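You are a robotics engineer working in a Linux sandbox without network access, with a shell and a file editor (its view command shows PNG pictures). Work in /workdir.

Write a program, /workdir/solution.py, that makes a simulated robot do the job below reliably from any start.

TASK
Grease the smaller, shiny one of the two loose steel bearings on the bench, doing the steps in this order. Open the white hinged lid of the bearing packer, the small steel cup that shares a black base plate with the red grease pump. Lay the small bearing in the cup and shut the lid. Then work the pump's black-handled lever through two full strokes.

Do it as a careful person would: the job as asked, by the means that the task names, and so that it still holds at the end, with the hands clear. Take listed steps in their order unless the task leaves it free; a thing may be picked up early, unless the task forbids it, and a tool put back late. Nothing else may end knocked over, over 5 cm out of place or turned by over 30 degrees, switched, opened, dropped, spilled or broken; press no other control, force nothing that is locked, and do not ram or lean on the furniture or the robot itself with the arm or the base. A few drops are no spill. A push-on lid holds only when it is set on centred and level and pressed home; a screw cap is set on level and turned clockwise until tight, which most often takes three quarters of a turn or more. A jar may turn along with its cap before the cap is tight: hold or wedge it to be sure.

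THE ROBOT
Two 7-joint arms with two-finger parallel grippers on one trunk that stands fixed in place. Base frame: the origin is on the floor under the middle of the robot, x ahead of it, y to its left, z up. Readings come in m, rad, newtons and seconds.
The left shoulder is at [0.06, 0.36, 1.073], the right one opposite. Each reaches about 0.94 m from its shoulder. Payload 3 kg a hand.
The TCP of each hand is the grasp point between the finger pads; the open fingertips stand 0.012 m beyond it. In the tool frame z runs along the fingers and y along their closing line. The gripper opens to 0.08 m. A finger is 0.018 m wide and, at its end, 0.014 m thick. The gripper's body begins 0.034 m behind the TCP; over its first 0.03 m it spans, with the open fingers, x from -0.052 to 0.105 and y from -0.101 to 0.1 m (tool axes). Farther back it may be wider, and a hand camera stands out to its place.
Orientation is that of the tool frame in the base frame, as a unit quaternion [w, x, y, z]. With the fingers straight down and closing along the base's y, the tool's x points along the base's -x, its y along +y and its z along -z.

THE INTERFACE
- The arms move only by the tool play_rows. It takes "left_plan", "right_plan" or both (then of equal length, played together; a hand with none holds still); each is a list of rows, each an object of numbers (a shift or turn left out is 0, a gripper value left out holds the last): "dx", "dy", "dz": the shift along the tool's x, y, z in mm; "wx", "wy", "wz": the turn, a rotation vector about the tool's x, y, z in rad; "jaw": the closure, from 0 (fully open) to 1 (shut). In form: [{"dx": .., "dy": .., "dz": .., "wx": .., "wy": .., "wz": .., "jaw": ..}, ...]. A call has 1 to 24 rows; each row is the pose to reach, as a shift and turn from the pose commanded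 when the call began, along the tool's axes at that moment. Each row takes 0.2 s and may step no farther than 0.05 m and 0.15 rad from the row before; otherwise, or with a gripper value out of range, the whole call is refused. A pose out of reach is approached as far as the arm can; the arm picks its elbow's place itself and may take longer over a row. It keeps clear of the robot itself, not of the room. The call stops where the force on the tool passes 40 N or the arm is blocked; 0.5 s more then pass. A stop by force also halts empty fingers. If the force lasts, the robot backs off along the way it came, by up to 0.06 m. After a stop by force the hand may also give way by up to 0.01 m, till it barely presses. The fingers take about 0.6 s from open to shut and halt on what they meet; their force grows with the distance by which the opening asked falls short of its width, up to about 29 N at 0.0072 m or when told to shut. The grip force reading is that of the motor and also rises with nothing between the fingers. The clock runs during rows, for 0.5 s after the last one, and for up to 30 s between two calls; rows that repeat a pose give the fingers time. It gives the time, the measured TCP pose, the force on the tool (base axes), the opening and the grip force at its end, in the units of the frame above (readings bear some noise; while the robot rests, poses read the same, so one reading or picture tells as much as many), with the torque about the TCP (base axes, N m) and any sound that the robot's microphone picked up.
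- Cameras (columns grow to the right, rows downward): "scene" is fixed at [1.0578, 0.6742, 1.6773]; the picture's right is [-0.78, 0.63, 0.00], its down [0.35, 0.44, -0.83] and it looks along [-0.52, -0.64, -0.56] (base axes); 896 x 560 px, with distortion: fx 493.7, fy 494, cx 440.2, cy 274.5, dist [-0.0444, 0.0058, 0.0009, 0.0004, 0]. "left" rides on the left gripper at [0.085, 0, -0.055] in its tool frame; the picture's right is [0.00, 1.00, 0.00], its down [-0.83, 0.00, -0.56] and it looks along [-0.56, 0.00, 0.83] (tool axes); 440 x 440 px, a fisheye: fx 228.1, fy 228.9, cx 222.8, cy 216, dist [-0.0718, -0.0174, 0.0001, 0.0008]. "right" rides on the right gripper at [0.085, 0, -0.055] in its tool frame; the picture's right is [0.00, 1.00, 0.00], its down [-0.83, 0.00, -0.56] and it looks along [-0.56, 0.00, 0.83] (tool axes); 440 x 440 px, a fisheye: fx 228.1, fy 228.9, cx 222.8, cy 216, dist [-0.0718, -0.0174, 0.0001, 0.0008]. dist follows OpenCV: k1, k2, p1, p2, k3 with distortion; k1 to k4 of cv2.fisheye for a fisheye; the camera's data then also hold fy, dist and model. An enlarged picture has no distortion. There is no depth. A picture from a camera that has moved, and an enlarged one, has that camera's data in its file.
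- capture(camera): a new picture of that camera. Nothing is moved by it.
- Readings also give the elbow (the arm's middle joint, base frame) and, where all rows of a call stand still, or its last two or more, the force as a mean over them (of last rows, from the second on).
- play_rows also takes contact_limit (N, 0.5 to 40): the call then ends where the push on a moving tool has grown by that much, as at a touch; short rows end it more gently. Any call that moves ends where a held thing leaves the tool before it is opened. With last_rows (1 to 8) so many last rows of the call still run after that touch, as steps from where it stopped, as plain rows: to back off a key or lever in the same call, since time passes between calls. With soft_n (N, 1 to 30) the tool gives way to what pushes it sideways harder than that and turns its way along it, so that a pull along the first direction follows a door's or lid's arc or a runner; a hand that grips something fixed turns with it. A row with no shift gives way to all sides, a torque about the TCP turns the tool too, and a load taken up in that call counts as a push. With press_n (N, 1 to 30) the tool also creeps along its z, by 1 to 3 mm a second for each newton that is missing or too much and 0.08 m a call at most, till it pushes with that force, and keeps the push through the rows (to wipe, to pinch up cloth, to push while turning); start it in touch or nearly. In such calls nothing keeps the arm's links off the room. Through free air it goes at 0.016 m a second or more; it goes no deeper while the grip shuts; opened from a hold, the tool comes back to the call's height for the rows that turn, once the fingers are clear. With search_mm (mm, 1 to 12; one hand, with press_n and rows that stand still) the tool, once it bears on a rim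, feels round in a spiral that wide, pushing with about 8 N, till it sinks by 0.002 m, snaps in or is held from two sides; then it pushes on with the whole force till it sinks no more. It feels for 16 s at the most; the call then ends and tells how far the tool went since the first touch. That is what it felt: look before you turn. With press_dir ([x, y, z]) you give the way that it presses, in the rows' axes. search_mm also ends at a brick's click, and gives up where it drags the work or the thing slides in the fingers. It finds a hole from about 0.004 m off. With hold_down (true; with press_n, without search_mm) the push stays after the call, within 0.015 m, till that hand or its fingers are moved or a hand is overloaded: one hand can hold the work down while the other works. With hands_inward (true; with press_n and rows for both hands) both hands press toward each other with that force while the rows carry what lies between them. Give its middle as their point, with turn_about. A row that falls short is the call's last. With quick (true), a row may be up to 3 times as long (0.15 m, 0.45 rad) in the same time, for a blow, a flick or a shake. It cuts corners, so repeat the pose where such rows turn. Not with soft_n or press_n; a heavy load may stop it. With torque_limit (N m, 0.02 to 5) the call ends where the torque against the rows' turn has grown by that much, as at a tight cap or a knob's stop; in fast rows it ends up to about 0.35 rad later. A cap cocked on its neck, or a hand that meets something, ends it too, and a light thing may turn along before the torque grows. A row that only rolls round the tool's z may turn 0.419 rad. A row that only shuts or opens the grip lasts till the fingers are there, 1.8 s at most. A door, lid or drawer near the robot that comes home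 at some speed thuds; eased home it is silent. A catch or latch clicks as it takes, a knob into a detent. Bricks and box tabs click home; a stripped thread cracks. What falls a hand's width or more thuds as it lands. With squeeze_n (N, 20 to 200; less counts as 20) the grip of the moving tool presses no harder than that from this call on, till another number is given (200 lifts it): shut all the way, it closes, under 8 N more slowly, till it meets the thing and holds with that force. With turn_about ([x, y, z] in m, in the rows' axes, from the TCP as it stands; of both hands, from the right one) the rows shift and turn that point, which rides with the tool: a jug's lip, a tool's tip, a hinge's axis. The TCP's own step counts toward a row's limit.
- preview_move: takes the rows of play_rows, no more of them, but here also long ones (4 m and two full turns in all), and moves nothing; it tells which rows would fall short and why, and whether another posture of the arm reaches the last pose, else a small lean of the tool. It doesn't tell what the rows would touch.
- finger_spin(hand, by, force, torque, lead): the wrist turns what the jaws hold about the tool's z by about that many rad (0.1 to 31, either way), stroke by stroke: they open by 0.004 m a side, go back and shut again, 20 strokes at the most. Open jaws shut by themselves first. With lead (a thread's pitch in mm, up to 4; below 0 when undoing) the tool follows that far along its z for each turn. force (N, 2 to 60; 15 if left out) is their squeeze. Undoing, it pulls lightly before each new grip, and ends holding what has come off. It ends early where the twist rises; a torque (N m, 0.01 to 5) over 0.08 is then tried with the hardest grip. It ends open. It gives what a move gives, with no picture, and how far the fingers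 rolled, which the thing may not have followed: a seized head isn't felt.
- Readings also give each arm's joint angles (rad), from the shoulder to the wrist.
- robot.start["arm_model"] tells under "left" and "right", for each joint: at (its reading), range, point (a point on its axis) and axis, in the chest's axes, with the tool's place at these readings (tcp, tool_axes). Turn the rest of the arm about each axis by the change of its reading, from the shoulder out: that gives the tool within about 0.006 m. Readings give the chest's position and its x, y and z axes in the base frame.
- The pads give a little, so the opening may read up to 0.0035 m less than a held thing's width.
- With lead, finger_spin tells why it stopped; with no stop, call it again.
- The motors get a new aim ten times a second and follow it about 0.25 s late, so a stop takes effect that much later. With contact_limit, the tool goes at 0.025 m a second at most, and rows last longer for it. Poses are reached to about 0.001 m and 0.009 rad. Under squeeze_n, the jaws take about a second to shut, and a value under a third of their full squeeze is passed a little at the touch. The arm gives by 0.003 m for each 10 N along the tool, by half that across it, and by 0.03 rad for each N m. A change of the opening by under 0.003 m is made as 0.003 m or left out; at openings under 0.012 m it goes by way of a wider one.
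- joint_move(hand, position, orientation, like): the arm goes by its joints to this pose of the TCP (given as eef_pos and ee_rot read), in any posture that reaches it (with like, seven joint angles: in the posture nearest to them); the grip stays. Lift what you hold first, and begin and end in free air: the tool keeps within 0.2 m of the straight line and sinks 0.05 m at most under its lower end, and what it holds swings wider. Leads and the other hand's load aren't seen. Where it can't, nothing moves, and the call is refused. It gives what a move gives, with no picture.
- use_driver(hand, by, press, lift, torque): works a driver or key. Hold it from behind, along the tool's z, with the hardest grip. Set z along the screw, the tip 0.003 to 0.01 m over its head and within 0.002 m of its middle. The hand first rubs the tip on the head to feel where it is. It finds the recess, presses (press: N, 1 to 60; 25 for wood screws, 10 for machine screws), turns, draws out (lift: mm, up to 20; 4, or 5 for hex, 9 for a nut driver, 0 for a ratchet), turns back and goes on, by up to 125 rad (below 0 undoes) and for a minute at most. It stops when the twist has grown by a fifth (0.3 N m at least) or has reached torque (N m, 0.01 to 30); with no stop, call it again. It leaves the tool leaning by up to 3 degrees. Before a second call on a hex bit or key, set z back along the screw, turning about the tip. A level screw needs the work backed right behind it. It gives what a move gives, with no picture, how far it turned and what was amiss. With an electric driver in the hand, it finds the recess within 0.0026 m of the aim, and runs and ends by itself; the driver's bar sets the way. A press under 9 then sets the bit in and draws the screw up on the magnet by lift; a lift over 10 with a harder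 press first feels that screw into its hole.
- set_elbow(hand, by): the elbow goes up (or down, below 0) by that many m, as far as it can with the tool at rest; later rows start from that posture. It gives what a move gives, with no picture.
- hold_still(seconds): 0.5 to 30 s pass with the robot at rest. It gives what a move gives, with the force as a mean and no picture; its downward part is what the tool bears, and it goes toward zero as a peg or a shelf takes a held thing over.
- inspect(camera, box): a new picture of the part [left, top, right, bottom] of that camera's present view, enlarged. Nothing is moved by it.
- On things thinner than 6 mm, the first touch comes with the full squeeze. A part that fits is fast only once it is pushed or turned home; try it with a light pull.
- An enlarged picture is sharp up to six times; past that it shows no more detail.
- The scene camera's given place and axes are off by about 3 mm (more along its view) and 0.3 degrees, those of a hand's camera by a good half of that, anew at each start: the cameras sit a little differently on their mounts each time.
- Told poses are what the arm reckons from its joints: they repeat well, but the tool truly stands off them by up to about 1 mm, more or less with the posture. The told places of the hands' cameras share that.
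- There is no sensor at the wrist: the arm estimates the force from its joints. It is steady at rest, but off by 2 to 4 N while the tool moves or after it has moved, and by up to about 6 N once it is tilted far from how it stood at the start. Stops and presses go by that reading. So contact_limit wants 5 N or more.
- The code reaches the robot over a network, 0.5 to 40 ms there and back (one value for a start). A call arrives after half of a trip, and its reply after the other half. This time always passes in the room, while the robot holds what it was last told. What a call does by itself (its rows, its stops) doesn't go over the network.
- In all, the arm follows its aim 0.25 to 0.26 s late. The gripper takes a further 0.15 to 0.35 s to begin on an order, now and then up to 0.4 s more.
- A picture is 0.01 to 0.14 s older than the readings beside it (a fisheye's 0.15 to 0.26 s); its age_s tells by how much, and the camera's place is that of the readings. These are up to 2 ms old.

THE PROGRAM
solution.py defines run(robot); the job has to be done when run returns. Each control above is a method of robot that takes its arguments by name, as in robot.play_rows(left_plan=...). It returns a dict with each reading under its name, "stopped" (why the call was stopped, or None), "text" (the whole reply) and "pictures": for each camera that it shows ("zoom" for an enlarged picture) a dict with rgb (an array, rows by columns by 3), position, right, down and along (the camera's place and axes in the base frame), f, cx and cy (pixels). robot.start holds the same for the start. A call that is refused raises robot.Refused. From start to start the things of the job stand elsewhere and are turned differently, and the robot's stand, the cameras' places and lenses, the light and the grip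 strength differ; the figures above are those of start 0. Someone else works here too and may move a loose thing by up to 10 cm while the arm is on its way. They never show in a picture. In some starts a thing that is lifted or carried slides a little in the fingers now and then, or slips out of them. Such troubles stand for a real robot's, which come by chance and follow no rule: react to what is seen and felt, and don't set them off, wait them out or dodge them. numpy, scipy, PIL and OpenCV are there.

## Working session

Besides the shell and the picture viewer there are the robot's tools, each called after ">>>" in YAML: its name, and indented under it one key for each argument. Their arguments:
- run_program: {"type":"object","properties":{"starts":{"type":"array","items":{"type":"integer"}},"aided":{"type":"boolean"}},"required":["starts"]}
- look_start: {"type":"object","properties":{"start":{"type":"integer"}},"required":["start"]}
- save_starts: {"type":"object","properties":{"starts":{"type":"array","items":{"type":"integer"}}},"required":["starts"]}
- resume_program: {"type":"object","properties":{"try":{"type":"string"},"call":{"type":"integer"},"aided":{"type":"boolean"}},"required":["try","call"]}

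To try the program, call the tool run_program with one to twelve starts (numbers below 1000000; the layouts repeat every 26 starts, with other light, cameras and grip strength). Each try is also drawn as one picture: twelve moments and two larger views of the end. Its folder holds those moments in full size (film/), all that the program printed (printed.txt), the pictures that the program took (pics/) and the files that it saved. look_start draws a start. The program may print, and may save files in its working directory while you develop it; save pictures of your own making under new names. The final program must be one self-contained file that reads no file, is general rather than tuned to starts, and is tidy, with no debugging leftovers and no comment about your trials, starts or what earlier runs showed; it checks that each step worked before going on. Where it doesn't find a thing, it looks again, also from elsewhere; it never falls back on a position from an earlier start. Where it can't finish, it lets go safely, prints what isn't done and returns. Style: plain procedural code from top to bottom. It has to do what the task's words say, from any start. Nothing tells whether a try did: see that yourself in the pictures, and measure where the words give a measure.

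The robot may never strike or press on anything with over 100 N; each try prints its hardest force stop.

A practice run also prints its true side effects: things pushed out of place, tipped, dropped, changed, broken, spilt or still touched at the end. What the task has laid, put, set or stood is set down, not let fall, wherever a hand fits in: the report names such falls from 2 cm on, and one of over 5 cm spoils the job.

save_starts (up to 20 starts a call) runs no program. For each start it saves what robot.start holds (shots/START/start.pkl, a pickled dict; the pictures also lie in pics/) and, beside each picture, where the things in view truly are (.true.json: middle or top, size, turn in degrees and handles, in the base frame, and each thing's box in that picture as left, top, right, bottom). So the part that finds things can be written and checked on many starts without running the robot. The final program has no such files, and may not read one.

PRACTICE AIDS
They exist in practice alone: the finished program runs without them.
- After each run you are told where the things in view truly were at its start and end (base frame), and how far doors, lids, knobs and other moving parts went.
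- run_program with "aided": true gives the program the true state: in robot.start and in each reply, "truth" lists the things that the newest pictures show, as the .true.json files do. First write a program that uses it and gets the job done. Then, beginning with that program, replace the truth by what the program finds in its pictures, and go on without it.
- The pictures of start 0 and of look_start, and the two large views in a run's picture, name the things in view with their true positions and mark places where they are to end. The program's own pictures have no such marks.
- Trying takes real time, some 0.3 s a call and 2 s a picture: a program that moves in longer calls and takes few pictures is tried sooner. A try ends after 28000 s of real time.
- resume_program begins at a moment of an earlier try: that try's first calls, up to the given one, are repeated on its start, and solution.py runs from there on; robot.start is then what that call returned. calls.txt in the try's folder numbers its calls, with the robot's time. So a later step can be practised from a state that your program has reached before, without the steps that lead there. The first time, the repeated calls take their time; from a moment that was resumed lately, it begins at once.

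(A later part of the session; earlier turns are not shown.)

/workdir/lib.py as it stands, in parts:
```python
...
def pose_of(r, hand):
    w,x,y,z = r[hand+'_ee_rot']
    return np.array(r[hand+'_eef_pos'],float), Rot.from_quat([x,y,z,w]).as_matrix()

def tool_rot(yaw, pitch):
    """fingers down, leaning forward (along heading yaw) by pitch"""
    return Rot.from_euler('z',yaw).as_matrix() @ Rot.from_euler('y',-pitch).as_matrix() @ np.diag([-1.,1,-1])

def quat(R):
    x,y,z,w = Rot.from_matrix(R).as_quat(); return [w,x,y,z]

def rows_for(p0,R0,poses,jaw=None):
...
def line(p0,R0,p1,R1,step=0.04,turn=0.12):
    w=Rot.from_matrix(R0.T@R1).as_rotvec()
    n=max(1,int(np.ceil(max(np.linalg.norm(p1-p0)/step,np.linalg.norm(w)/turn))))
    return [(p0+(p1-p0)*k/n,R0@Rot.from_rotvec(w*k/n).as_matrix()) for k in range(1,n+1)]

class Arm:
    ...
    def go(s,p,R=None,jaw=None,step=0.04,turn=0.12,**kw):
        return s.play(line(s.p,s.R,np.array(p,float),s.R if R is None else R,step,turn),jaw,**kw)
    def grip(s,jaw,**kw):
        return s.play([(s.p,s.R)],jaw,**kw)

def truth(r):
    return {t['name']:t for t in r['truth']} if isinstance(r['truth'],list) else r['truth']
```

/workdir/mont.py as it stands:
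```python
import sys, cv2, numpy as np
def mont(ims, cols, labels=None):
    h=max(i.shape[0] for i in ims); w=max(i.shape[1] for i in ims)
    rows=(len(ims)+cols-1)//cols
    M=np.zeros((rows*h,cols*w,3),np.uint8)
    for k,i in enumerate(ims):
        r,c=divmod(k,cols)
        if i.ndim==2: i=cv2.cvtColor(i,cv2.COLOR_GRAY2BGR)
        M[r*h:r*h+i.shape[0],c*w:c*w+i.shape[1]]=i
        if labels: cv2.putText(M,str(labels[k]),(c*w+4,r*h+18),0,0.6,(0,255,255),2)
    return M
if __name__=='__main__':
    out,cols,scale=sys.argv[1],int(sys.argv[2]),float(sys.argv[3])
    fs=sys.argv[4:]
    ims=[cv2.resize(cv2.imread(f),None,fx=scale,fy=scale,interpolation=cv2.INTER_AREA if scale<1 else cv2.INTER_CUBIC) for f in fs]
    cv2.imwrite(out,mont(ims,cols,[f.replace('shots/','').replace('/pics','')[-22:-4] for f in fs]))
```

>>> run_program:
  starts: [0]
  aided: true

```text
start 0: the program ran to its end; ended at 11 s after 11 calls; force stops 0; side effects: none; picture: runs/004_start0/film.png
truly, at the start (base frame, m): bearing packer lid middle [0.797, 0.12, 0.974], turned to -0.0 degrees (shut 0.0, open 105.0); wheel bearing middle [0.836, 0.232, 0.907], turned 126.0 degrees; packer cup top [0.8, 0.12, 0.95], turned -90.0 degrees; grease pump lever middle [0.703, -0.01, 1.172], turned to -0.0 degrees (shut 0.0, open 30.0)
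truly, at the end (base frame, m): bearing packer lid middle [0.797, 0.12, 0.974], turned to -0.0 degrees (shut 0.0, open 105.0); wheel bearing middle [0.836, 0.232, 0.907], turned 126.0 degrees; packer cup top [0.8, 0.12, 0.95], turned -90.0 degrees; grease pump lever middle [0.703, -0.01, 1.172], turned to -0.0 degrees (shut 0.0, open 30.0); bearing heater switch middle [0.714, 0.46, 0.93], turned to -0.0 degrees (shut 0.0, open 50.0); plug drawer middle [0.779, 0.253, 0.781], slid to 0.0 (shut 0.0, open 0.312); grey rag middle [1.06, 0.267, 0.901], its own corners [[1.191, 0.204, 0.901], [1.191, 0.208, 0.903], [0.932, 0.208, 0.903], [0.93, 0.207, 0.901]], 55% lying open
truly, parts that move: bearing packer lid turns from 0 (shut) to 105 (open) degrees: -0 at the start, -0 to -0 on the way, -0 at the end; grease pump lever turns from 0 (shut) to 30 (open) degrees: -0 at the start, -0 to -0 on the way, -0 at the end; plug drawer slides from 0 (shut) to 312 (open) mm: 0 at the start, 0 to 0 on the way, 0 at the end; bearing heater switch turns from 0 (shut) to 50 (open) degrees: -0 at the start, -0 to -0 on the way, -0 at the end; spray bottle trigger turns from 0 (shut) to 20 (open) degrees: -0 at the start, -0 to -0 on the way, -0 at the end
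035, 'rgb': (563, 896, 3)}
t=2.6 left p=[0.68   0.1197 1.1496] err=[ 0.  -0.3 -0.4] er=[0.    0.002 0.   ] F=[1.1, 0.3, 1.7] T=[0.02, 0.23, -0.06] w=0.08 gf=0.1 stop=None ["left joints allow a turn about the tool's z of: [4.189, -1.745]"]
t: 2.6
left_eef_pos: [0.68, 0.1197, 1.1496]
left_ee_rot: [-0.001, 0.0, 1.0, 0.0]
left_ft_force: [1.1, 0.3, 1.7]
left_wrist_torque: [0.02, 0.23, -0.06]
left_grip_width: 0.08
left_grip_force: 0.1
left_joint angles: [0.201, 0.354, 0.209, 1.396, -0.073, 1.4, 0.412]
left_elbow: [0.2381, 0.3059, 1.3408]
right_eef_pos: [0.3976, -0.1002, 1.4032]
right_ee_rot: [0.001, -0.001, 1.0, 0.001]
right_ft_force: [0.3, 0.0, 0.5]
right_wrist_torque: [0.1, 0.16, 0.05]
right_grip_width: 0.08
right_grip_force: 0.1
right_joint angles: [0.415, -0.241, 0.187, 1.452, 0.047, 1.923, 0.611]
right_elbow: [0.0571, -0.345, 1.3991]
left joints allow a turn about the tool's z of: [4.189, -1.745]
chest position: [-0.0003, -0.0, 1.073]
chest axes: [[1.0, 0.0, 0.0002], [0.0, 1.0, 0.0], [-0.0002, 0.0, 1.0]] dict_keys(['stopped', 'text', 't', 'left_eef_pos', 'left_ee_rot', 'left_ft_force', 'left_wrist_torque', 'left_grip_width', 'left_grip_force', 'left_joint angles', 'left_elbow', 'right_eef_pos', 'right_ee_rot', 'right_ft_force', 'right_wrist_torque', 'right_grip_width', 'right_grip_force', 'right_joint angles', 'right_elbow', "left joints allow a turn about the tool's z of", 'chest position', 'chest axes', 'truth', 'pictures']) dict_keys([])
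t=3.9 left p=[0.74   0.1401 1.05  ] err=[0.  0.1 0. ] er=[ 0.002  0.001 -0.002] F=[0.5, -0.1, -1.1] T=[0.06, 0.06, 0.0] w=0.08 gf=0.1 stop=None ["left joints allow a turn about the tool's z of: [4.363, -1.745]"]
2.10 times; it has an f, cx and cy of its own dict_keys(['stopped', 'text', '2.10 times; it has an f, cx and cy of its own', 'truth', 'pictures']) {'position': array([0.6419, 0.1392, 1.0781]), 'right': array([-3.0e-04,  1.0e+00, -3.8e-03]), 'down': array([0.6239, 0.0031, 0.7814]), 'along': array([ 0.7815, -0.0021, -0.6239]), 'f': 479.1, 'cx': 227.9, 'cy': 208.4, 'age_s': 0.221, 'rgb': (440, 440, 3)}
t=5.6 left p=[0.6695 0.1394 1.0199] err=[-0.5 -0.6 -0.1] er=[ 0.002 -0.005 -0.005] F=[0.2, 2.1, 0.1] T=[0.18, 0.03, 0.0] w=0.08 gf=0.1 stop=None ["left joints allow a turn about the tool's z of: [5.585, 0.0]"]
t=10.5 left p=[0.7503 0.2502 1.0197] err=[ 0.3  0.2 -0.3] er=[0.006 0.002 0.002] F=[1.5, 2.2, 1.1] T=[-0.08, 0.13, 0.1] w=0.08 gf=0.1 stop=None ["left joints allow a turn about the tool's z of: [3.142, -3.84]"]
```

```bash
cd /workdir; ls -R runs/004_start0; cat runs/004_start0/calls.txt; python3 mont.py view/a.png 3 1.4 $(ls runs/004_start0/pics/*.png | grep -v 000_ | tail -n 6); cat runs/004_start0/pics/*zoom*.json
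```

```text
runs/004_start0:
calls.txt
film
film.png
pics
printed.txt
solution.py

runs/004_start0/film:
00_0s.png
01_0s.png
02_6s.png
03_6s.png
04_6s.png
05_6s.png
06_11s.png
07_11s.png
08_11s.png
09_11s.png
10_11s.png
11_11s.png

runs/004_start0/pics:
000_left.json
000_left.png
000_right.json
000_right.png
000_scene.json
000_scene.png
001_zoom.json
001_zoom.png
004_left.json
004_left.png
005_zoom.json
005_zoom.png
008_left.json
008_left.png
009_zoom.json
009_zoom.png
011_left.json
011_left.png
012_zoom.json
012_zoom.png
1 0.1 s inspect
2 2.6 s play_rows
3 3.9 s play_rows
4 3.9 s capture
5 4.0 s inspect
6 5.6 s play_rows
7 5.6 s capture
8 5.7 s inspect
9 10.5 s play_rows
10 10.6 s capture
11 10.6 s inspect
{"position": [1.0578, 0.6742, 1.6773], "right": [-0.7769, 0.6296, 0.0], "down": [0.353, 0.4357, -0.828], "along": [-0.5213, -0.6433, -0.5608], "f": 2204.7, "cx": 803.3, "cy": -395.6, "age_s": 0.035}{"position": [0.6419, 0.1392, 1.0781], "right": [-0.0003, 1.0, -0.0038], "down": [0.6239, 0.0031, 0.7814], "along": [0.7815, -0.0021, -0.6239], "f": 479.1, "cx": 227.9, "cy": 208.4, "age_s": 0.221}{"position": [0.5732, 0.1382, 0.9883], "right": [-0.0012, 1.0, -0.0043], "down": [0.0715, 0.0044, 0.9974], "along": [0.9974, 0.001, -0.0715], "f": 479.1, "cx": 227.9, "cy": 208.4, "age_s": 0.249}{"position": [0.7063, 0.335, 0.9887], "right": [0.8932, 0.4496, -0.0017], "down": [0.0356, -0.0669, 0.9971], "along": [0.4482, -0.8907, -0.0758], "f": 479.1, "cx": 227.9, "cy": 208.4, "age_s": 0.241}
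```

View /workdir/view/a.png

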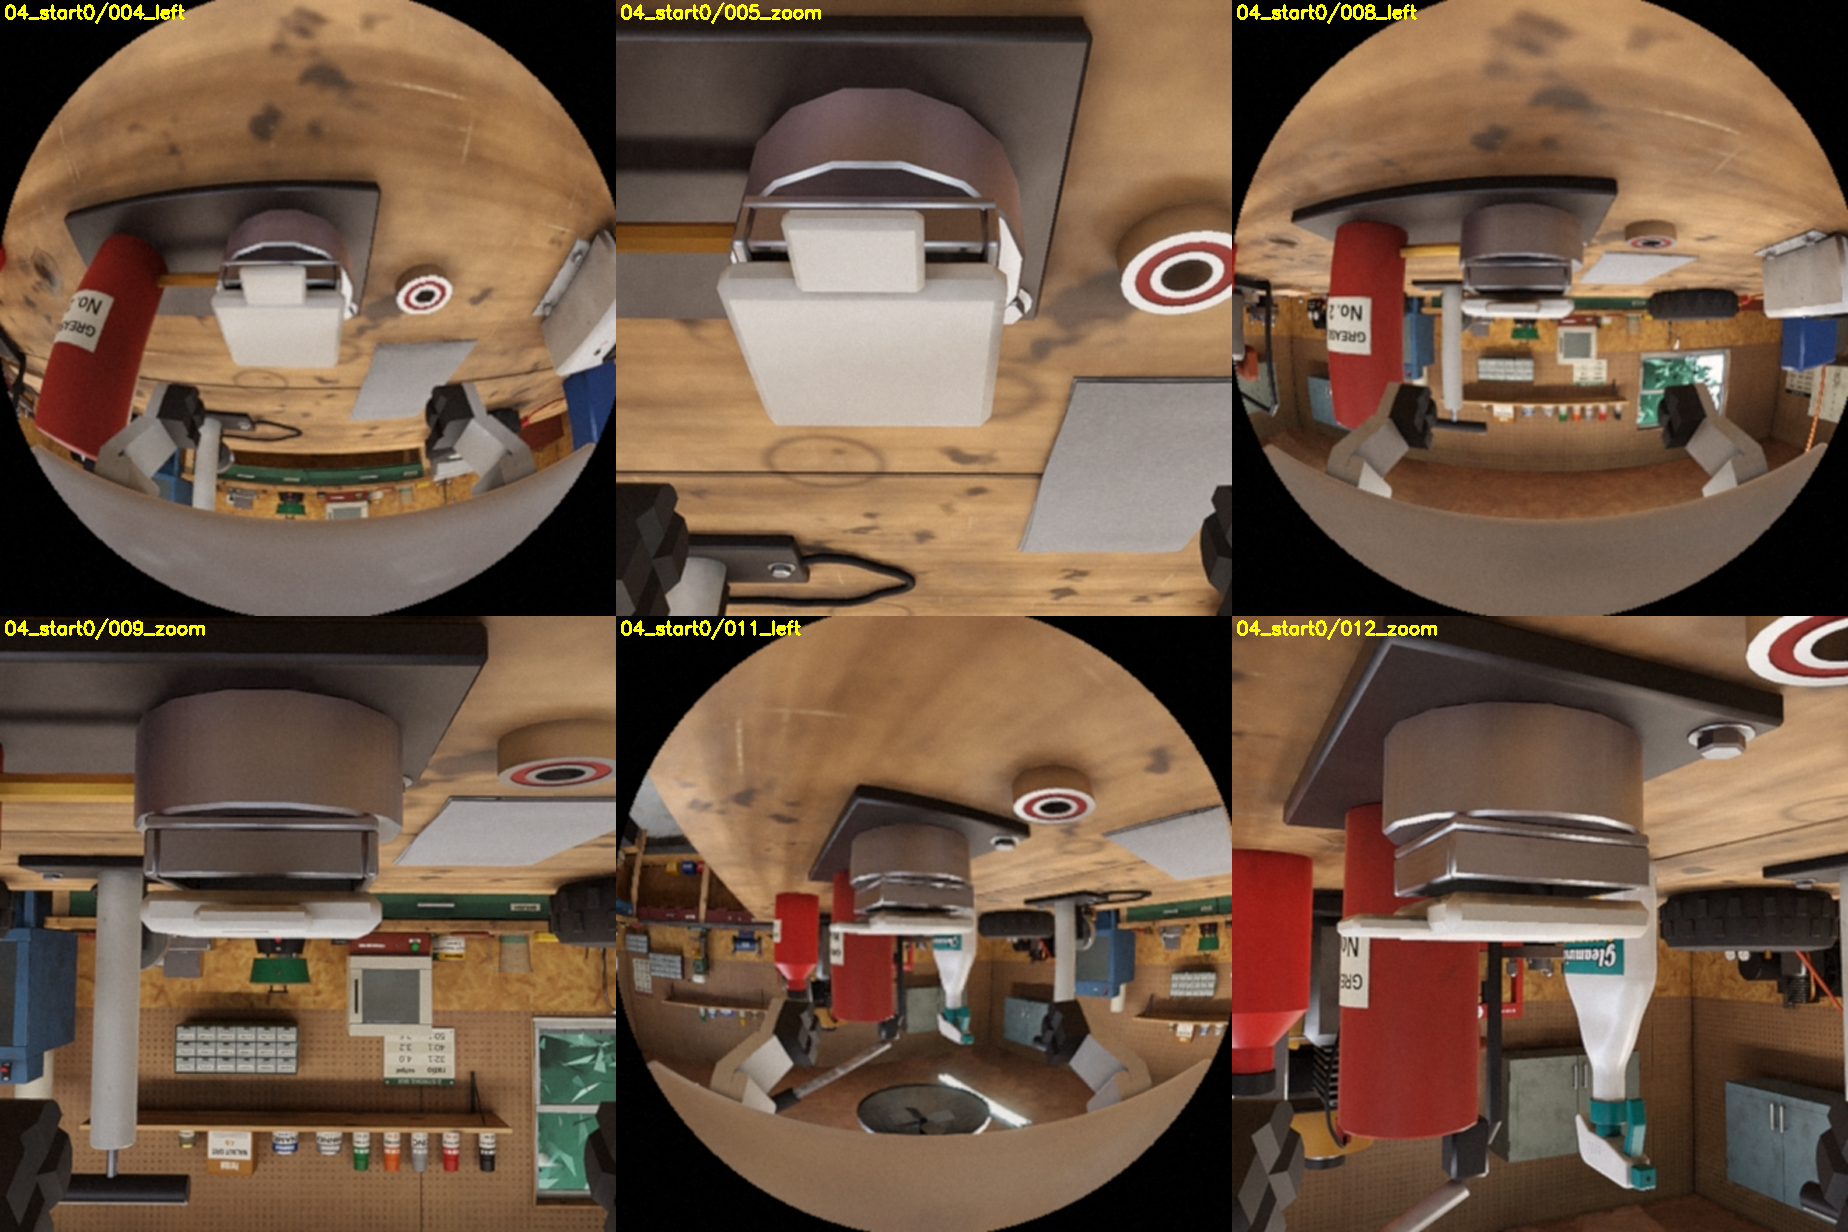

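View /workdir/runs/004_start0/film.png

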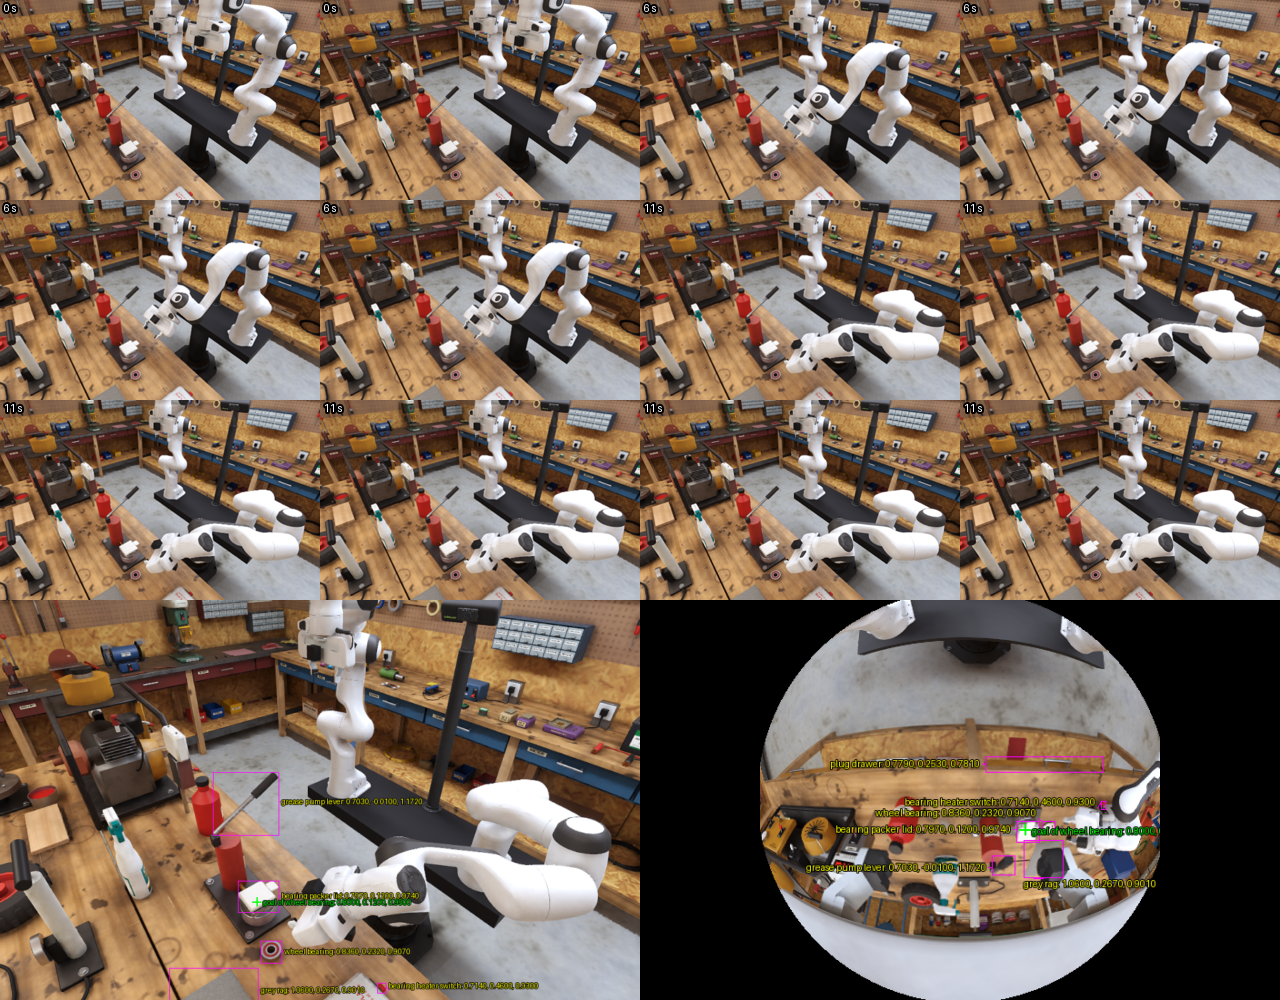

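```bash
cd /workdir; cat > cam.py <<'E'
import numpy as np, cv2, json
def load(path):
    c=json.load(open(path[:-4]+'.json'))
    c={k:(np.array(v,float) if isinstance(v,list) else v) for k,v in c.items()}
    c['rgb']=cv2.imread(path)[:,:,::-1].copy()
    return c
def project(pic,P):
    P=np.asarray(P,float); d=P-pic['position']
    x,y,z=d@pic['right'],d@pic['down'],d@pic['along']
    k=pic.get('dist')
    if pic.get('model')=='fisheye':
        r=np.hypot(x,y)+1e-12; t=np.arctan2(r,z); t2=t*t
        s=t*(1+t2*(k[0]+t2*(k[1]+t2*(k[2]+t2*k[3]))))/r
        a,b=x*s,y*s
    else:
        a,b=x/z,y/z
        if k is not None:
            r2=a*a+b*b; g=1+r2*(k[0]+r2*(k[1]+r2*k[4]))
            a,b=a*g+2*k[2]*a*b+k[3]*(r2+2*a*a), b*g+k[2]*(r2+2*b*b)+2*k[3]*a*b
    return np.stack([pic['cx']+pic['f']*a,pic['cy']+pic.get('fy',pic['f'])*b],-1)
def ray(pic,uv):
    uv=np.asarray(uv,float).reshape(-1,1,2)
    K=np.array([[pic['f'],0,pic['cx']],[0,pic.get('fy',pic['f']),pic['cy']],[0,0,1]])
    if pic.get('model')=='fisheye': n=cv2.fisheye.undistortPoints(uv,K,pic['dist'])
    else: n=cv2.undistortPoints(uv,K,pic.get('dist'))
    n=n.reshape(-1,2)
    d=n[:,:1]*pic['right']+n[:,1:]*pic['down']+pic['along']
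    return d/np.linalg.norm(d,axis=1,keepdims=True)
def hit(pic,uv,axis,val):
    d=ray(pic,uv); t=(val-pic['position'][axis])/d[:,axis]
    return pic['position']+d*t[:,None]
def tri(obs):
    A=np.zeros((3,3));b=np.zeros(3)
    for pic,uv in obs:
        d=ray(pic,uv)[0]; M=np.eye(3)-np.outer(d,d); A+=M; b+=M@pic['position']
    return np.linalg.solve(A,b)
def plane_view(pic,o,e1,e2,r1,r2,res):
    a=np.arange(r1[0],r1[1],res); b=np.arange(r2[0],r2[1],res)
    P=np.array(o)+a[None,:,None]*np.array(e1)+b[:,None,None]*np.array(e2)
    uv=project(pic,P).astype(np.float32)
    return cv2.remap(pic['rgb'],uv[...,0],uv[...,1],cv2.INTER_CUBIC)
def grid(im,r1,r2,res,step=0.01):
    im=im.copy()
    for k in range(int(np.ceil(r1[0]/step)),int(r1[1]/step)+1):
        x=int(round((k*step-r1[0])/res)); o=im.copy(); cv2.line(o,(x,0),(x,im.shape[0]),(0,255,0),1); im=cv2.addWeighted(o,.35,im,.65,0); cv2.putText(im,f'{k*step*1000:.0f}',(x+1,10),0,0.35,(255,255,0),1)
    for k in range(int(np.ceil(r2[0]/step)),int(r2[1]/step)+1):
        y=int(round((k*step-r2[0])/res)); o=im.copy(); cv2.line(o,(0,y),(im.shape[1],y),(0,255,0),1); im=cv2.addWeighted(o,.35,im,.65,0); cv2.putText(im,f'{k*step*1000:.0f}',(1,y-1),0,0.35,(255,255,0),1)
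    return im
E
cat > m1.py <<'E'
from cam import *; from mont import mont
D='runs/004_start0/pics/'
res=0.0002
r1=(-0.075,0.075); r2=(-0.075,0.075)
a=grid(plane_view(load(D+'005_zoom.png'),[0.8,0.12,0.978],[1,0,0],[0,-1,0],r1,r2,res),r1,r2,res)
b=grid(plane_view(load(D+'001_zoom.png'),[0.8,0.12,0.978],[1,0,0],[0,-1,0],r1,r2,res),r1,r2,res)
r3=(-0.1,0.0)
c=grid(plane_view(load(D+'009_zoom.png'),[0.766,0.12,0.9],[0,-1,0],[0,0,-1],r1,r3,res),r1,r3,res)
d=grid(plane_view(load(D+'012_zoom.png'),[0.8,0.154,0.9],[1,0,0],[0,0,-1],r1,r3,res),r1,r3,res)
cv2.imwrite('view/a.png',mont([a,b,c,d],2)[:,:,::-1])
E
python3 m1.py
```

```text
(no output)
```

View /workdir/view/a.png

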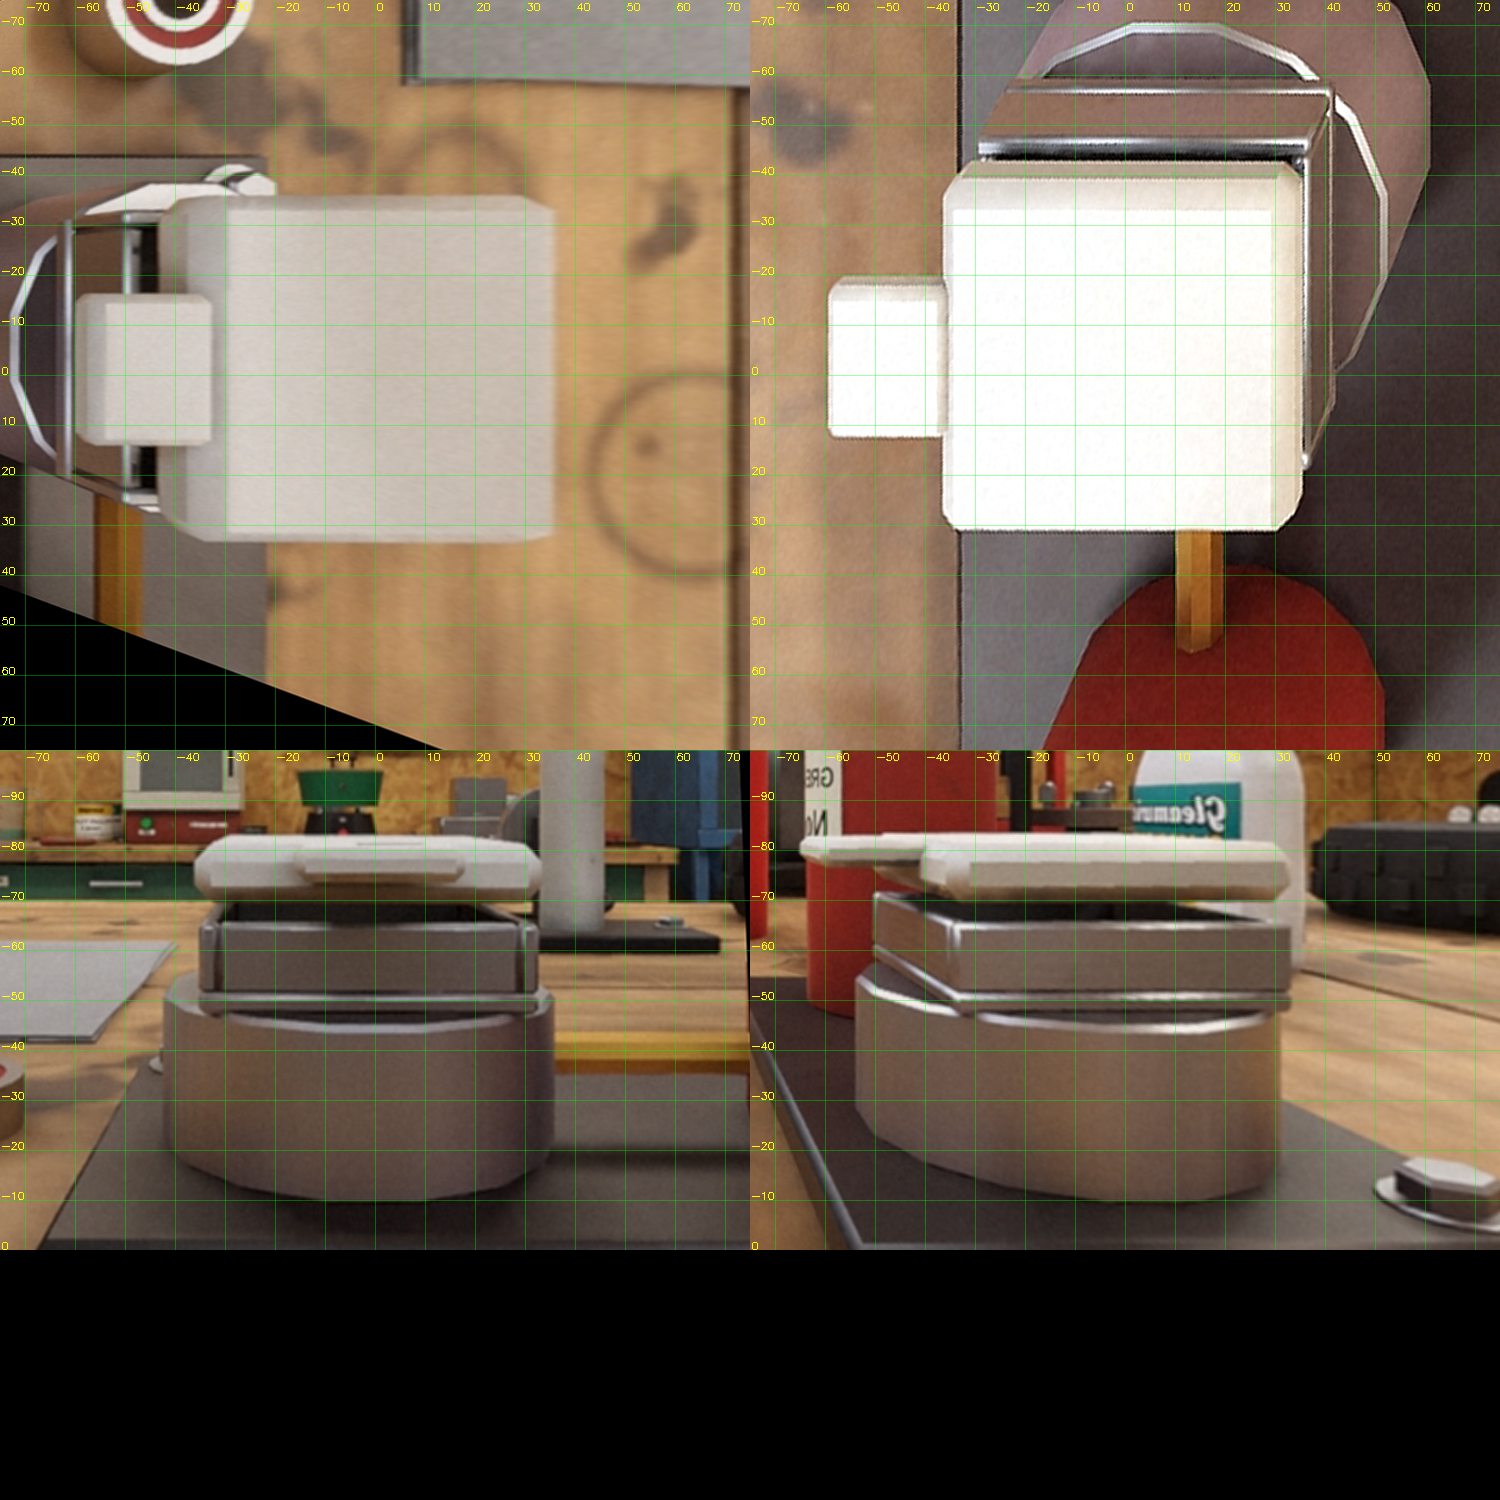

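```bash
cd /workdir; cat >> lib.py <<'E'

FLIP=np.diag([-1.,-1,1])
def zoom_at(robot,P,half=60):
    pic=robot.start['pictures']['scene']
    d=np.array(P)-pic['position']; u=pic['cx']+pic['f']*(d@pic['right'])/(d@pic['along']); v=pic['cy']+pic['f']*(d@pic['down'])/(d@pic['along'])
    l=int(np.clip(u-half*1.6,0,896-3.2*half)); t=int(np.clip(v-half,0,560-2*half))
    return robot.inspect(camera='scene',box=[l,t,l+int(3.2*half),t+2*half])
def state(robot):
    T=truth(robot.capture(camera='scene'))
    print('   STATE',{k:(v.get('now'),v.get('centre')) for k,v in T.items() if k in('bearing packer lid','grease pump lever','wheel bearing')})
    return T
E
cat > ex2.py <<'E'
def run(robot):
    T=truth(robot.start)
    cup=np.array(T['packer cup']['top'])
    L=Arm(robot,'left')
    piv=np.array(T['bearing packer lid']['pivot'])
    def tab(a,r=0.096,h=0.005):
        a=np.radians(a); return piv+np.array([-r*np.cos(a)+h*np.sin(a),0,r*np.sin(a)+h*np.cos(a)])
    R=tool_rot(0,np.radians(50))@FLIP
    pre=tab(0)-R[:,2]*0.08
    r=robot.preview_move(left_plan=rows_for(L.p,L.R,[(pre,R)])); print(r)
    r=robot.joint_move(hand='left',position=list(pre+[0,0.05,0.1]),orientation=quat(R)); print(r['text'])
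    L.p,L.R=pose_of(r,'left')
    L.go(pre,R,jaw=0.35)
    robot.capture(camera='left')
    zoom_at(robot,pre,80)
    L.go(tab(0),step=0.02,contact_limit=10)
    robot.capture(camera='left')
    L.grip(1.0,squeeze_n=20)
    zoom_at(robot,tab(0),50)
    for a in [3,6,10,20,35,50]:
        L.go(tab(a),step=0.006)
        if a in (10,50): state(robot)
    L.grip(0.35); robot.hold_still(seconds=2); state(robot)
    robot.capture(camera='left')
    zoom_at(robot,tab(0),50)
E
cat lib.py ex2.py > solution.py
```

```text
(no output)
```

>>> run_program:
  starts: [0]
  aided: true

```text
start 0: the program ran to its end; ended at 23 s after 22 calls; force stops 0; side effects: none; picture: runs/005_start0/film.png
truly, at the start (base frame, m): bearing packer lid middle [0.797, 0.12, 0.974], turned to -0.0 degrees (shut 0.0, open 105.0); wheel bearing middle [0.836, 0.232, 0.907], turned 126.0 degrees; packer cup top [0.8, 0.12, 0.95], turned -90.0 degrees; grease pump lever middle [0.703, -0.01, 1.172], turned to -0.0 degrees (shut 0.0, open 30.0)
truly, at the end (base frame, m): bearing packer lid middle [0.816, 0.12, 1.009], turned to 51.8 degrees (shut 0.0, open 105.0); wheel bearing middle [0.836, 0.232, 0.907], turned 126.0 degrees; packer cup top [0.8, 0.12, 0.95], turned -90.0 degrees; grease pump lever middle [0.703, -0.01, 1.172], turned to -0.0 degrees (shut 0.0, open 30.0); plug drawer middle [0.779, 0.253, 0.781], slid to 0.0 (shut 0.0, open 0.312); grey rag middle [1.06, 0.267, 0.901], its own corners [[1.191, 0.204, 0.901], [1.191, 0.208, 0.903], [0.932, 0.208, 0.903], [0.93, 0.207, 0.901]], 55% lying open; spray bottle trigger middle [1.02, -0.133, 1.125], turned to -0.0 degrees (shut 0.0, open 20.0); bearing heater switch middle [0.714, 0.46,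 0.93], turned to -0.0 degrees (shut 0.0, open 50.0); spray bottle middle [1.02, -0.17, 1.035], turned -90.0 degrees; fuel bottle cap middle [0.74, -0.29, 1.089], turned -90.0 degrees; fuel bottle middle [0.74, -0.29, 0.99], turned -90.0 degrees
truly, parts that move: bearing packer lid turns from 0 (shut) to 105 (open) degrees: -0 at the start, -0 to 51.8 on the way, 51.8 at the end; grease pump lever turns from 0 (shut) to 30 (open) degrees: -0 at the start, -0 to -0 on the way, -0 at the end; bearing heater switch turns from 0 (shut) to 50 (open) degrees: -0 at the start, -0 to -0 on the way, -0 at the end; plug drawer slides from 0 (shut) to 312 (open) mm: 0 at the start, 0 to 0 on the way, 0 at the end; spray bottle trigger turns from 0 (shut) to 20 (open) degrees: -0 at the start, -0 to -0 on the way, -0 at the end
urn about the tool's z of: [2.269, -3.316]"]
t=8.8 left p=[0.7466 0.12   0.977 ] err=[0.6 0.  0. ] er=[ 0.002 -0.001  0.001] F=[-1.3, 0.8, 0.7] T=[0.22, -0.08, 0.17] w=0.052 gf=0.1 stop=None ["left joints allow a turn about the tool's z of: [2.269, -3.316]"]
t=11.4 left p=[0.7466 0.12   0.9769] err=[ 0.6  0.  -0.1] er=[ 0.004  0.001 -0.   ] F=[-1.0, 0.0, 0.6] T=[0.29, -0.06, 0.23] w=0.0298 gf=16.9 stop=None ["left joints allow a turn about the tool's z of: [2.269, -3.316]"]
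t=12.2 left p=[0.7469 0.1202 0.9813] err=[ 0.5  0.2 -0.7] er=[ 0.002 -0.005  0.001] F=[-3.1, 5.6, -2.7] T=[0.0, 0.09, -0.27] w=0.03 gf=17.8 stop=None ["left joints allow a turn about the tool's z of: [2.269, -3.316]"]
t=13.0 left p=[0.7477 0.12   0.987 ] err=[ 0.7  0.  -0. ] er=[-0.    -0.002 -0.   ] F=[-1.9, 3.8, -3.7] T=[-0.03, 0.02, -0.17] w=0.0298 gf=17.2 stop=None ["left joints allow a turn about the tool's z of: [2.094, -3.491]"]
t=13.9 left p=[0.7495 0.12   0.9936] err=[1.2 0.  0. ] er=[-0.    -0.002 -0.   ] F=[-0.1, 1.7, -3.1] T=[0.0, 0.18, -0.2] w=0.0298 gf=17.3 stop=None ["left joints allow a turn about the tool's z of: [2.094, -3.491]"]
   STATE {'bearing packer lid': (10.6, [0.798, 0.12, 0.982]), 'wheel bearing': (None, [0.836, 0.232, 0.907]), 'grease pump lever': (-0.0, [0.703, -0.01, 1.172])}
t=15.1 left p=[0.7547 0.1201 1.0091] err=[ 1.2  0.1 -0.4] er=[-0.    -0.004 -0.   ] F=[0.3, 1.4, -4.1] T=[0.08, 0.05, -0.14] w=0.03 gf=17.1 stop=None ["left joints allow a turn about the tool's z of: [2.094, -5.585]"]
t=16.7 left p=[0.7674 0.1203 1.03  ] err=[ 1.2  0.3 -1.2] er=[-0.    -0.004 -0.   ] F=[0.4, 0.0, -2.9] T=[0.01, 0.18, -0.16] w=0.0298 gf=17.8 stop=None ["left joints allow a turn about the tool's z of: [1.92, -5.585]"]
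t=18.2 left p=[0.7852 0.1203 1.0472] err=[ 1.1  0.3 -1.6] er=[-0.    -0.004 -0.   ] F=[-1.8, 1.7, -6.0] T=[-0.02, -0.19, -0.21] w=0.0298 gf=17.1 stop=None ["left joints allow a turn about the tool's z of: [1.92, -5.585]"]
   STATE {'bearing packer lid': (51.6, [0.816, 0.12, 1.009]), 'wheel bearing': (None, [0.836, 0.232, 0.907]), 'grease pump lever': (-0.0, [0.703, -0.01, 1.172])}
t=19.9 left p=[0.7854 0.1203 1.0474] err=[ 1.3  0.3 -1.4] er=[-0.    -0.004 -0.   ] F=[-1.8, 3.7, -1.9] T=[-0.03, -0.26, -0.19] w=0.052 gf=0.0 stop=None ["left joints allow a turn about the tool's z of: [1.92, -5.585]"]
   STATE {'bearing packer lid': (51.8, [0.816, 0.12, 1.009]), 'wheel bearing': (None, [0.836, 0.232, 0.907]), 'grease pump lever': (-0.0, [0.703, -0.01, 1.172])}
```

```bash
cd /workdir; head -40 runs/005_start0/printed.txt | cut -c1-700; python3 mont.py view/a.png 3 0.75 $(ls runs/005_start0/pics/*zoom.png)  $(ls runs/005_start0/pics/*left.png | grep -v 000_)
```

```text
{'stopped': None, 'text': 'left hand would fall short: row 1 (row 1: joint 7 at its end (1 is at the shoulder); short by 0.045 m and 0.314 rad; another posture of the arm reaches the last pose)', 'left hand would fall short': 'row 1 (row 1: joint 7 at its end (1 is at the shoulder); short by 0.045 m and 0.314 rad; another posture of the arm reaches the last pose)', 'truth': [{'name': 'bearing packer lid', 'centre': [0.797, 0.12, 0.974], 'handles': [[0.752, 0.12, 0.977]], 'moves': 'turns', 'axis': [0.0, 1.0, 0.0], 'pivot': [0.842, 0.12, 0.972], 'now': -0.0, 'shut_open': [0.0, 105.0]}, {'name': 'wheel bearing', 'centre': [0.836, 0.232, 0.907], 'size': [0.048, 0.048, 0.014], 'yaw': 126.0, 'tilt
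t: 3.9
left_eef_pos: [0.6844, 0.1698, 1.1282]
left_ee_rot: [0.0, 0.907, -0.002, 0.422]
left_ft_force: [-0.3, 2.4, -1.1]
left_wrist_torque: [0.05, -0.1, -0.08]
left_grip_width: 0.08
left_grip_force: 0.1
left_joint angles: [0.18, 0.038, 0.059, 2.135, -1.033, 0.215, -1.967]
left_elbow: [0.1518, 0.3379, 1.3861]
right_eef_pos: [0.398, -0.1003, 1.4031]
right_ee_rot: [0.001, -0.001, 1.0, 0.001]
right_ft_force: [1.4, 0.4, -0.6]
right_wrist_torque: [-0.01, 0.2, 0.05]
right_grip_width: 0.08
right_grip_force: 0.0
right_joint angles: [0.415, -0.241, 0.185, 1.452, 0.047, 1.925, 0.611]
right_elbow: [0.0571, -0.345, 1.3991]
chest position: [0.0, -0.0, 1.073]
chest axes: [[1.0, 0.0, 0.0], [0.0, 1.0, 0.0], [0.0, 0.0, 1.0]]
t=5.0 left p=[0.6856 0.1204 1.0286] err=[0.9 0.4 0.2] er=[ 0.004  0.003 -0.003] F=[0.4, 2.6, -0.1] T=[0.01, 0.09, -0.04] w=0.052 gf=0.1 stop=None ["left joints allow a turn about the tool's z of: [2.269, -3.316]"]
t=8.8 left p=[0.7466 0.12   0.977 ] err=[0.6 0.  0. ] er=[ 0.002 -0.001  0.001] F=[-1.3, 0.8, 0.7] T=[0.22, -0.08, 0.17] w=0.052 gf=0.1 stop=None ["left joints allow a turn about the tool's z of: [2.269, -3.316]"]
t=11.4 left p=[0.7466 0.12   0.9769] err=[ 0.6  0.  -0.1] er=[ 0.004  0.001 -0.   ] F=[-1.0, 0.0, 0.6] T=[0.29, -0.06, 0.23] w=0.0298 gf=16.9 stop=None ["left joints allow a turn about the tool's z of: [2.269, -3.316]"]
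t=12.2 left p=[0.7469 0.1202 0.9813] err=[ 0.5  0.2 -0.7] er=[ 0.002 -0.005  0.001] F=[-3.1, 5.6, -2.7] T=[0.0, 0.09, -0.27] w=0.03 gf=17.8 stop=None ["left joints allow a turn about the tool's z of: [2.269, -3.316]"]
t=13.0 left p=[0.7477 0.12   0.987 ] err=[ 0.7  0.  -0. ] er=[-0.    -0.002 -0.   ] F=[-1.9, 3.8, -3.7] T=[-0.03, 0.02, -0.17] w=0.0298 gf=17.2 stop=None ["left joints allow a turn about the tool's z of: [2.094, -3.491]"]
t=13.9 left p=[0.7495 0.12   0.9936] err=[1.2 0.  0. ] er=[-0.    -0.002 -0.   ] F=[-0.1, 1.7, -3.1] T=[0.0, 0.18, -0.2] w=0.0298 gf=17.3 stop=None ["left joints allow a turn about the tool's z of: [2.094, -3.491]"]
   STATE {'bearing packer lid': (10.6, [0.798, 0.12, 0.982]), 'wheel bearing': (None, [0.836, 0.232, 0.907]), 'grease pump lever': (-0.0, [0.703, -0.01, 1.172])}
t=15.1 left p=[0.7547 0.1201 1.0091] err=[ 1.2  0.1 -0.4] er=[-0.    -0.004 -0.   ] F=[0.3, 1.4, -4.1] T=[0.08, 0.05, -0.14] w=0.03 gf=17.1 stop=None ["left joints allow a turn about the tool's z of: [2.094, -5.585]"]
t=16.7 left p=[0.7674 0.1203 1.03  ] err=[ 1.2  0.3 -1.2] er=[-0.    -0.004 -0.   ] F=[0.4, 0.0, -2.9] T=[0.01, 0.18, -0.16] w=0.0298 gf=17.8 stop=None ["left joints allow a turn about the tool's z of: [1.92, -5.585]"]
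t=18.2 left p=[0.7852 0.1203 1.0472] err=[ 1.1  0.3 -1.6] er=[-0.    -0.004 -0.   ] F=[-1.8, 1.7, -6.0] T=[-0.02, -0.19, -0.21] w=0.0298 gf=17.1 stop=None ["left joints allow a turn about the tool's z of: [1.92, -5.585]"]
   STATE {'bearing packer lid': (51.6, [0.816, 0.12, 1.009]), 'wheel bearing': (None, [0.836, 0.232, 0.907]), 'grease pump lever': (-0.0, [0.703, -0.01, 1.172])}
t=19.9 left p=[0.7854 0.1203 1.0474] err=[ 1.3  0.3 -1.4] er=[-0.    -0.004 -0.   ] F=[-1.8, 3.7, -1.9] T=[-0.03, -0.26, -0.19] w=0.052 gf=0.0 stop=None ["left joints allow a turn about the tool's z of: [1.92, -5.585]"]
   STATE {'bearing packer lid': (51.8, [0.816, 0.12, 1.009]), 'wheel bearing': (None, [0.836, 0.232, 0.907]), 'grease pump lever': (-0.0, [0.703, -0.01, 1.172])}
```

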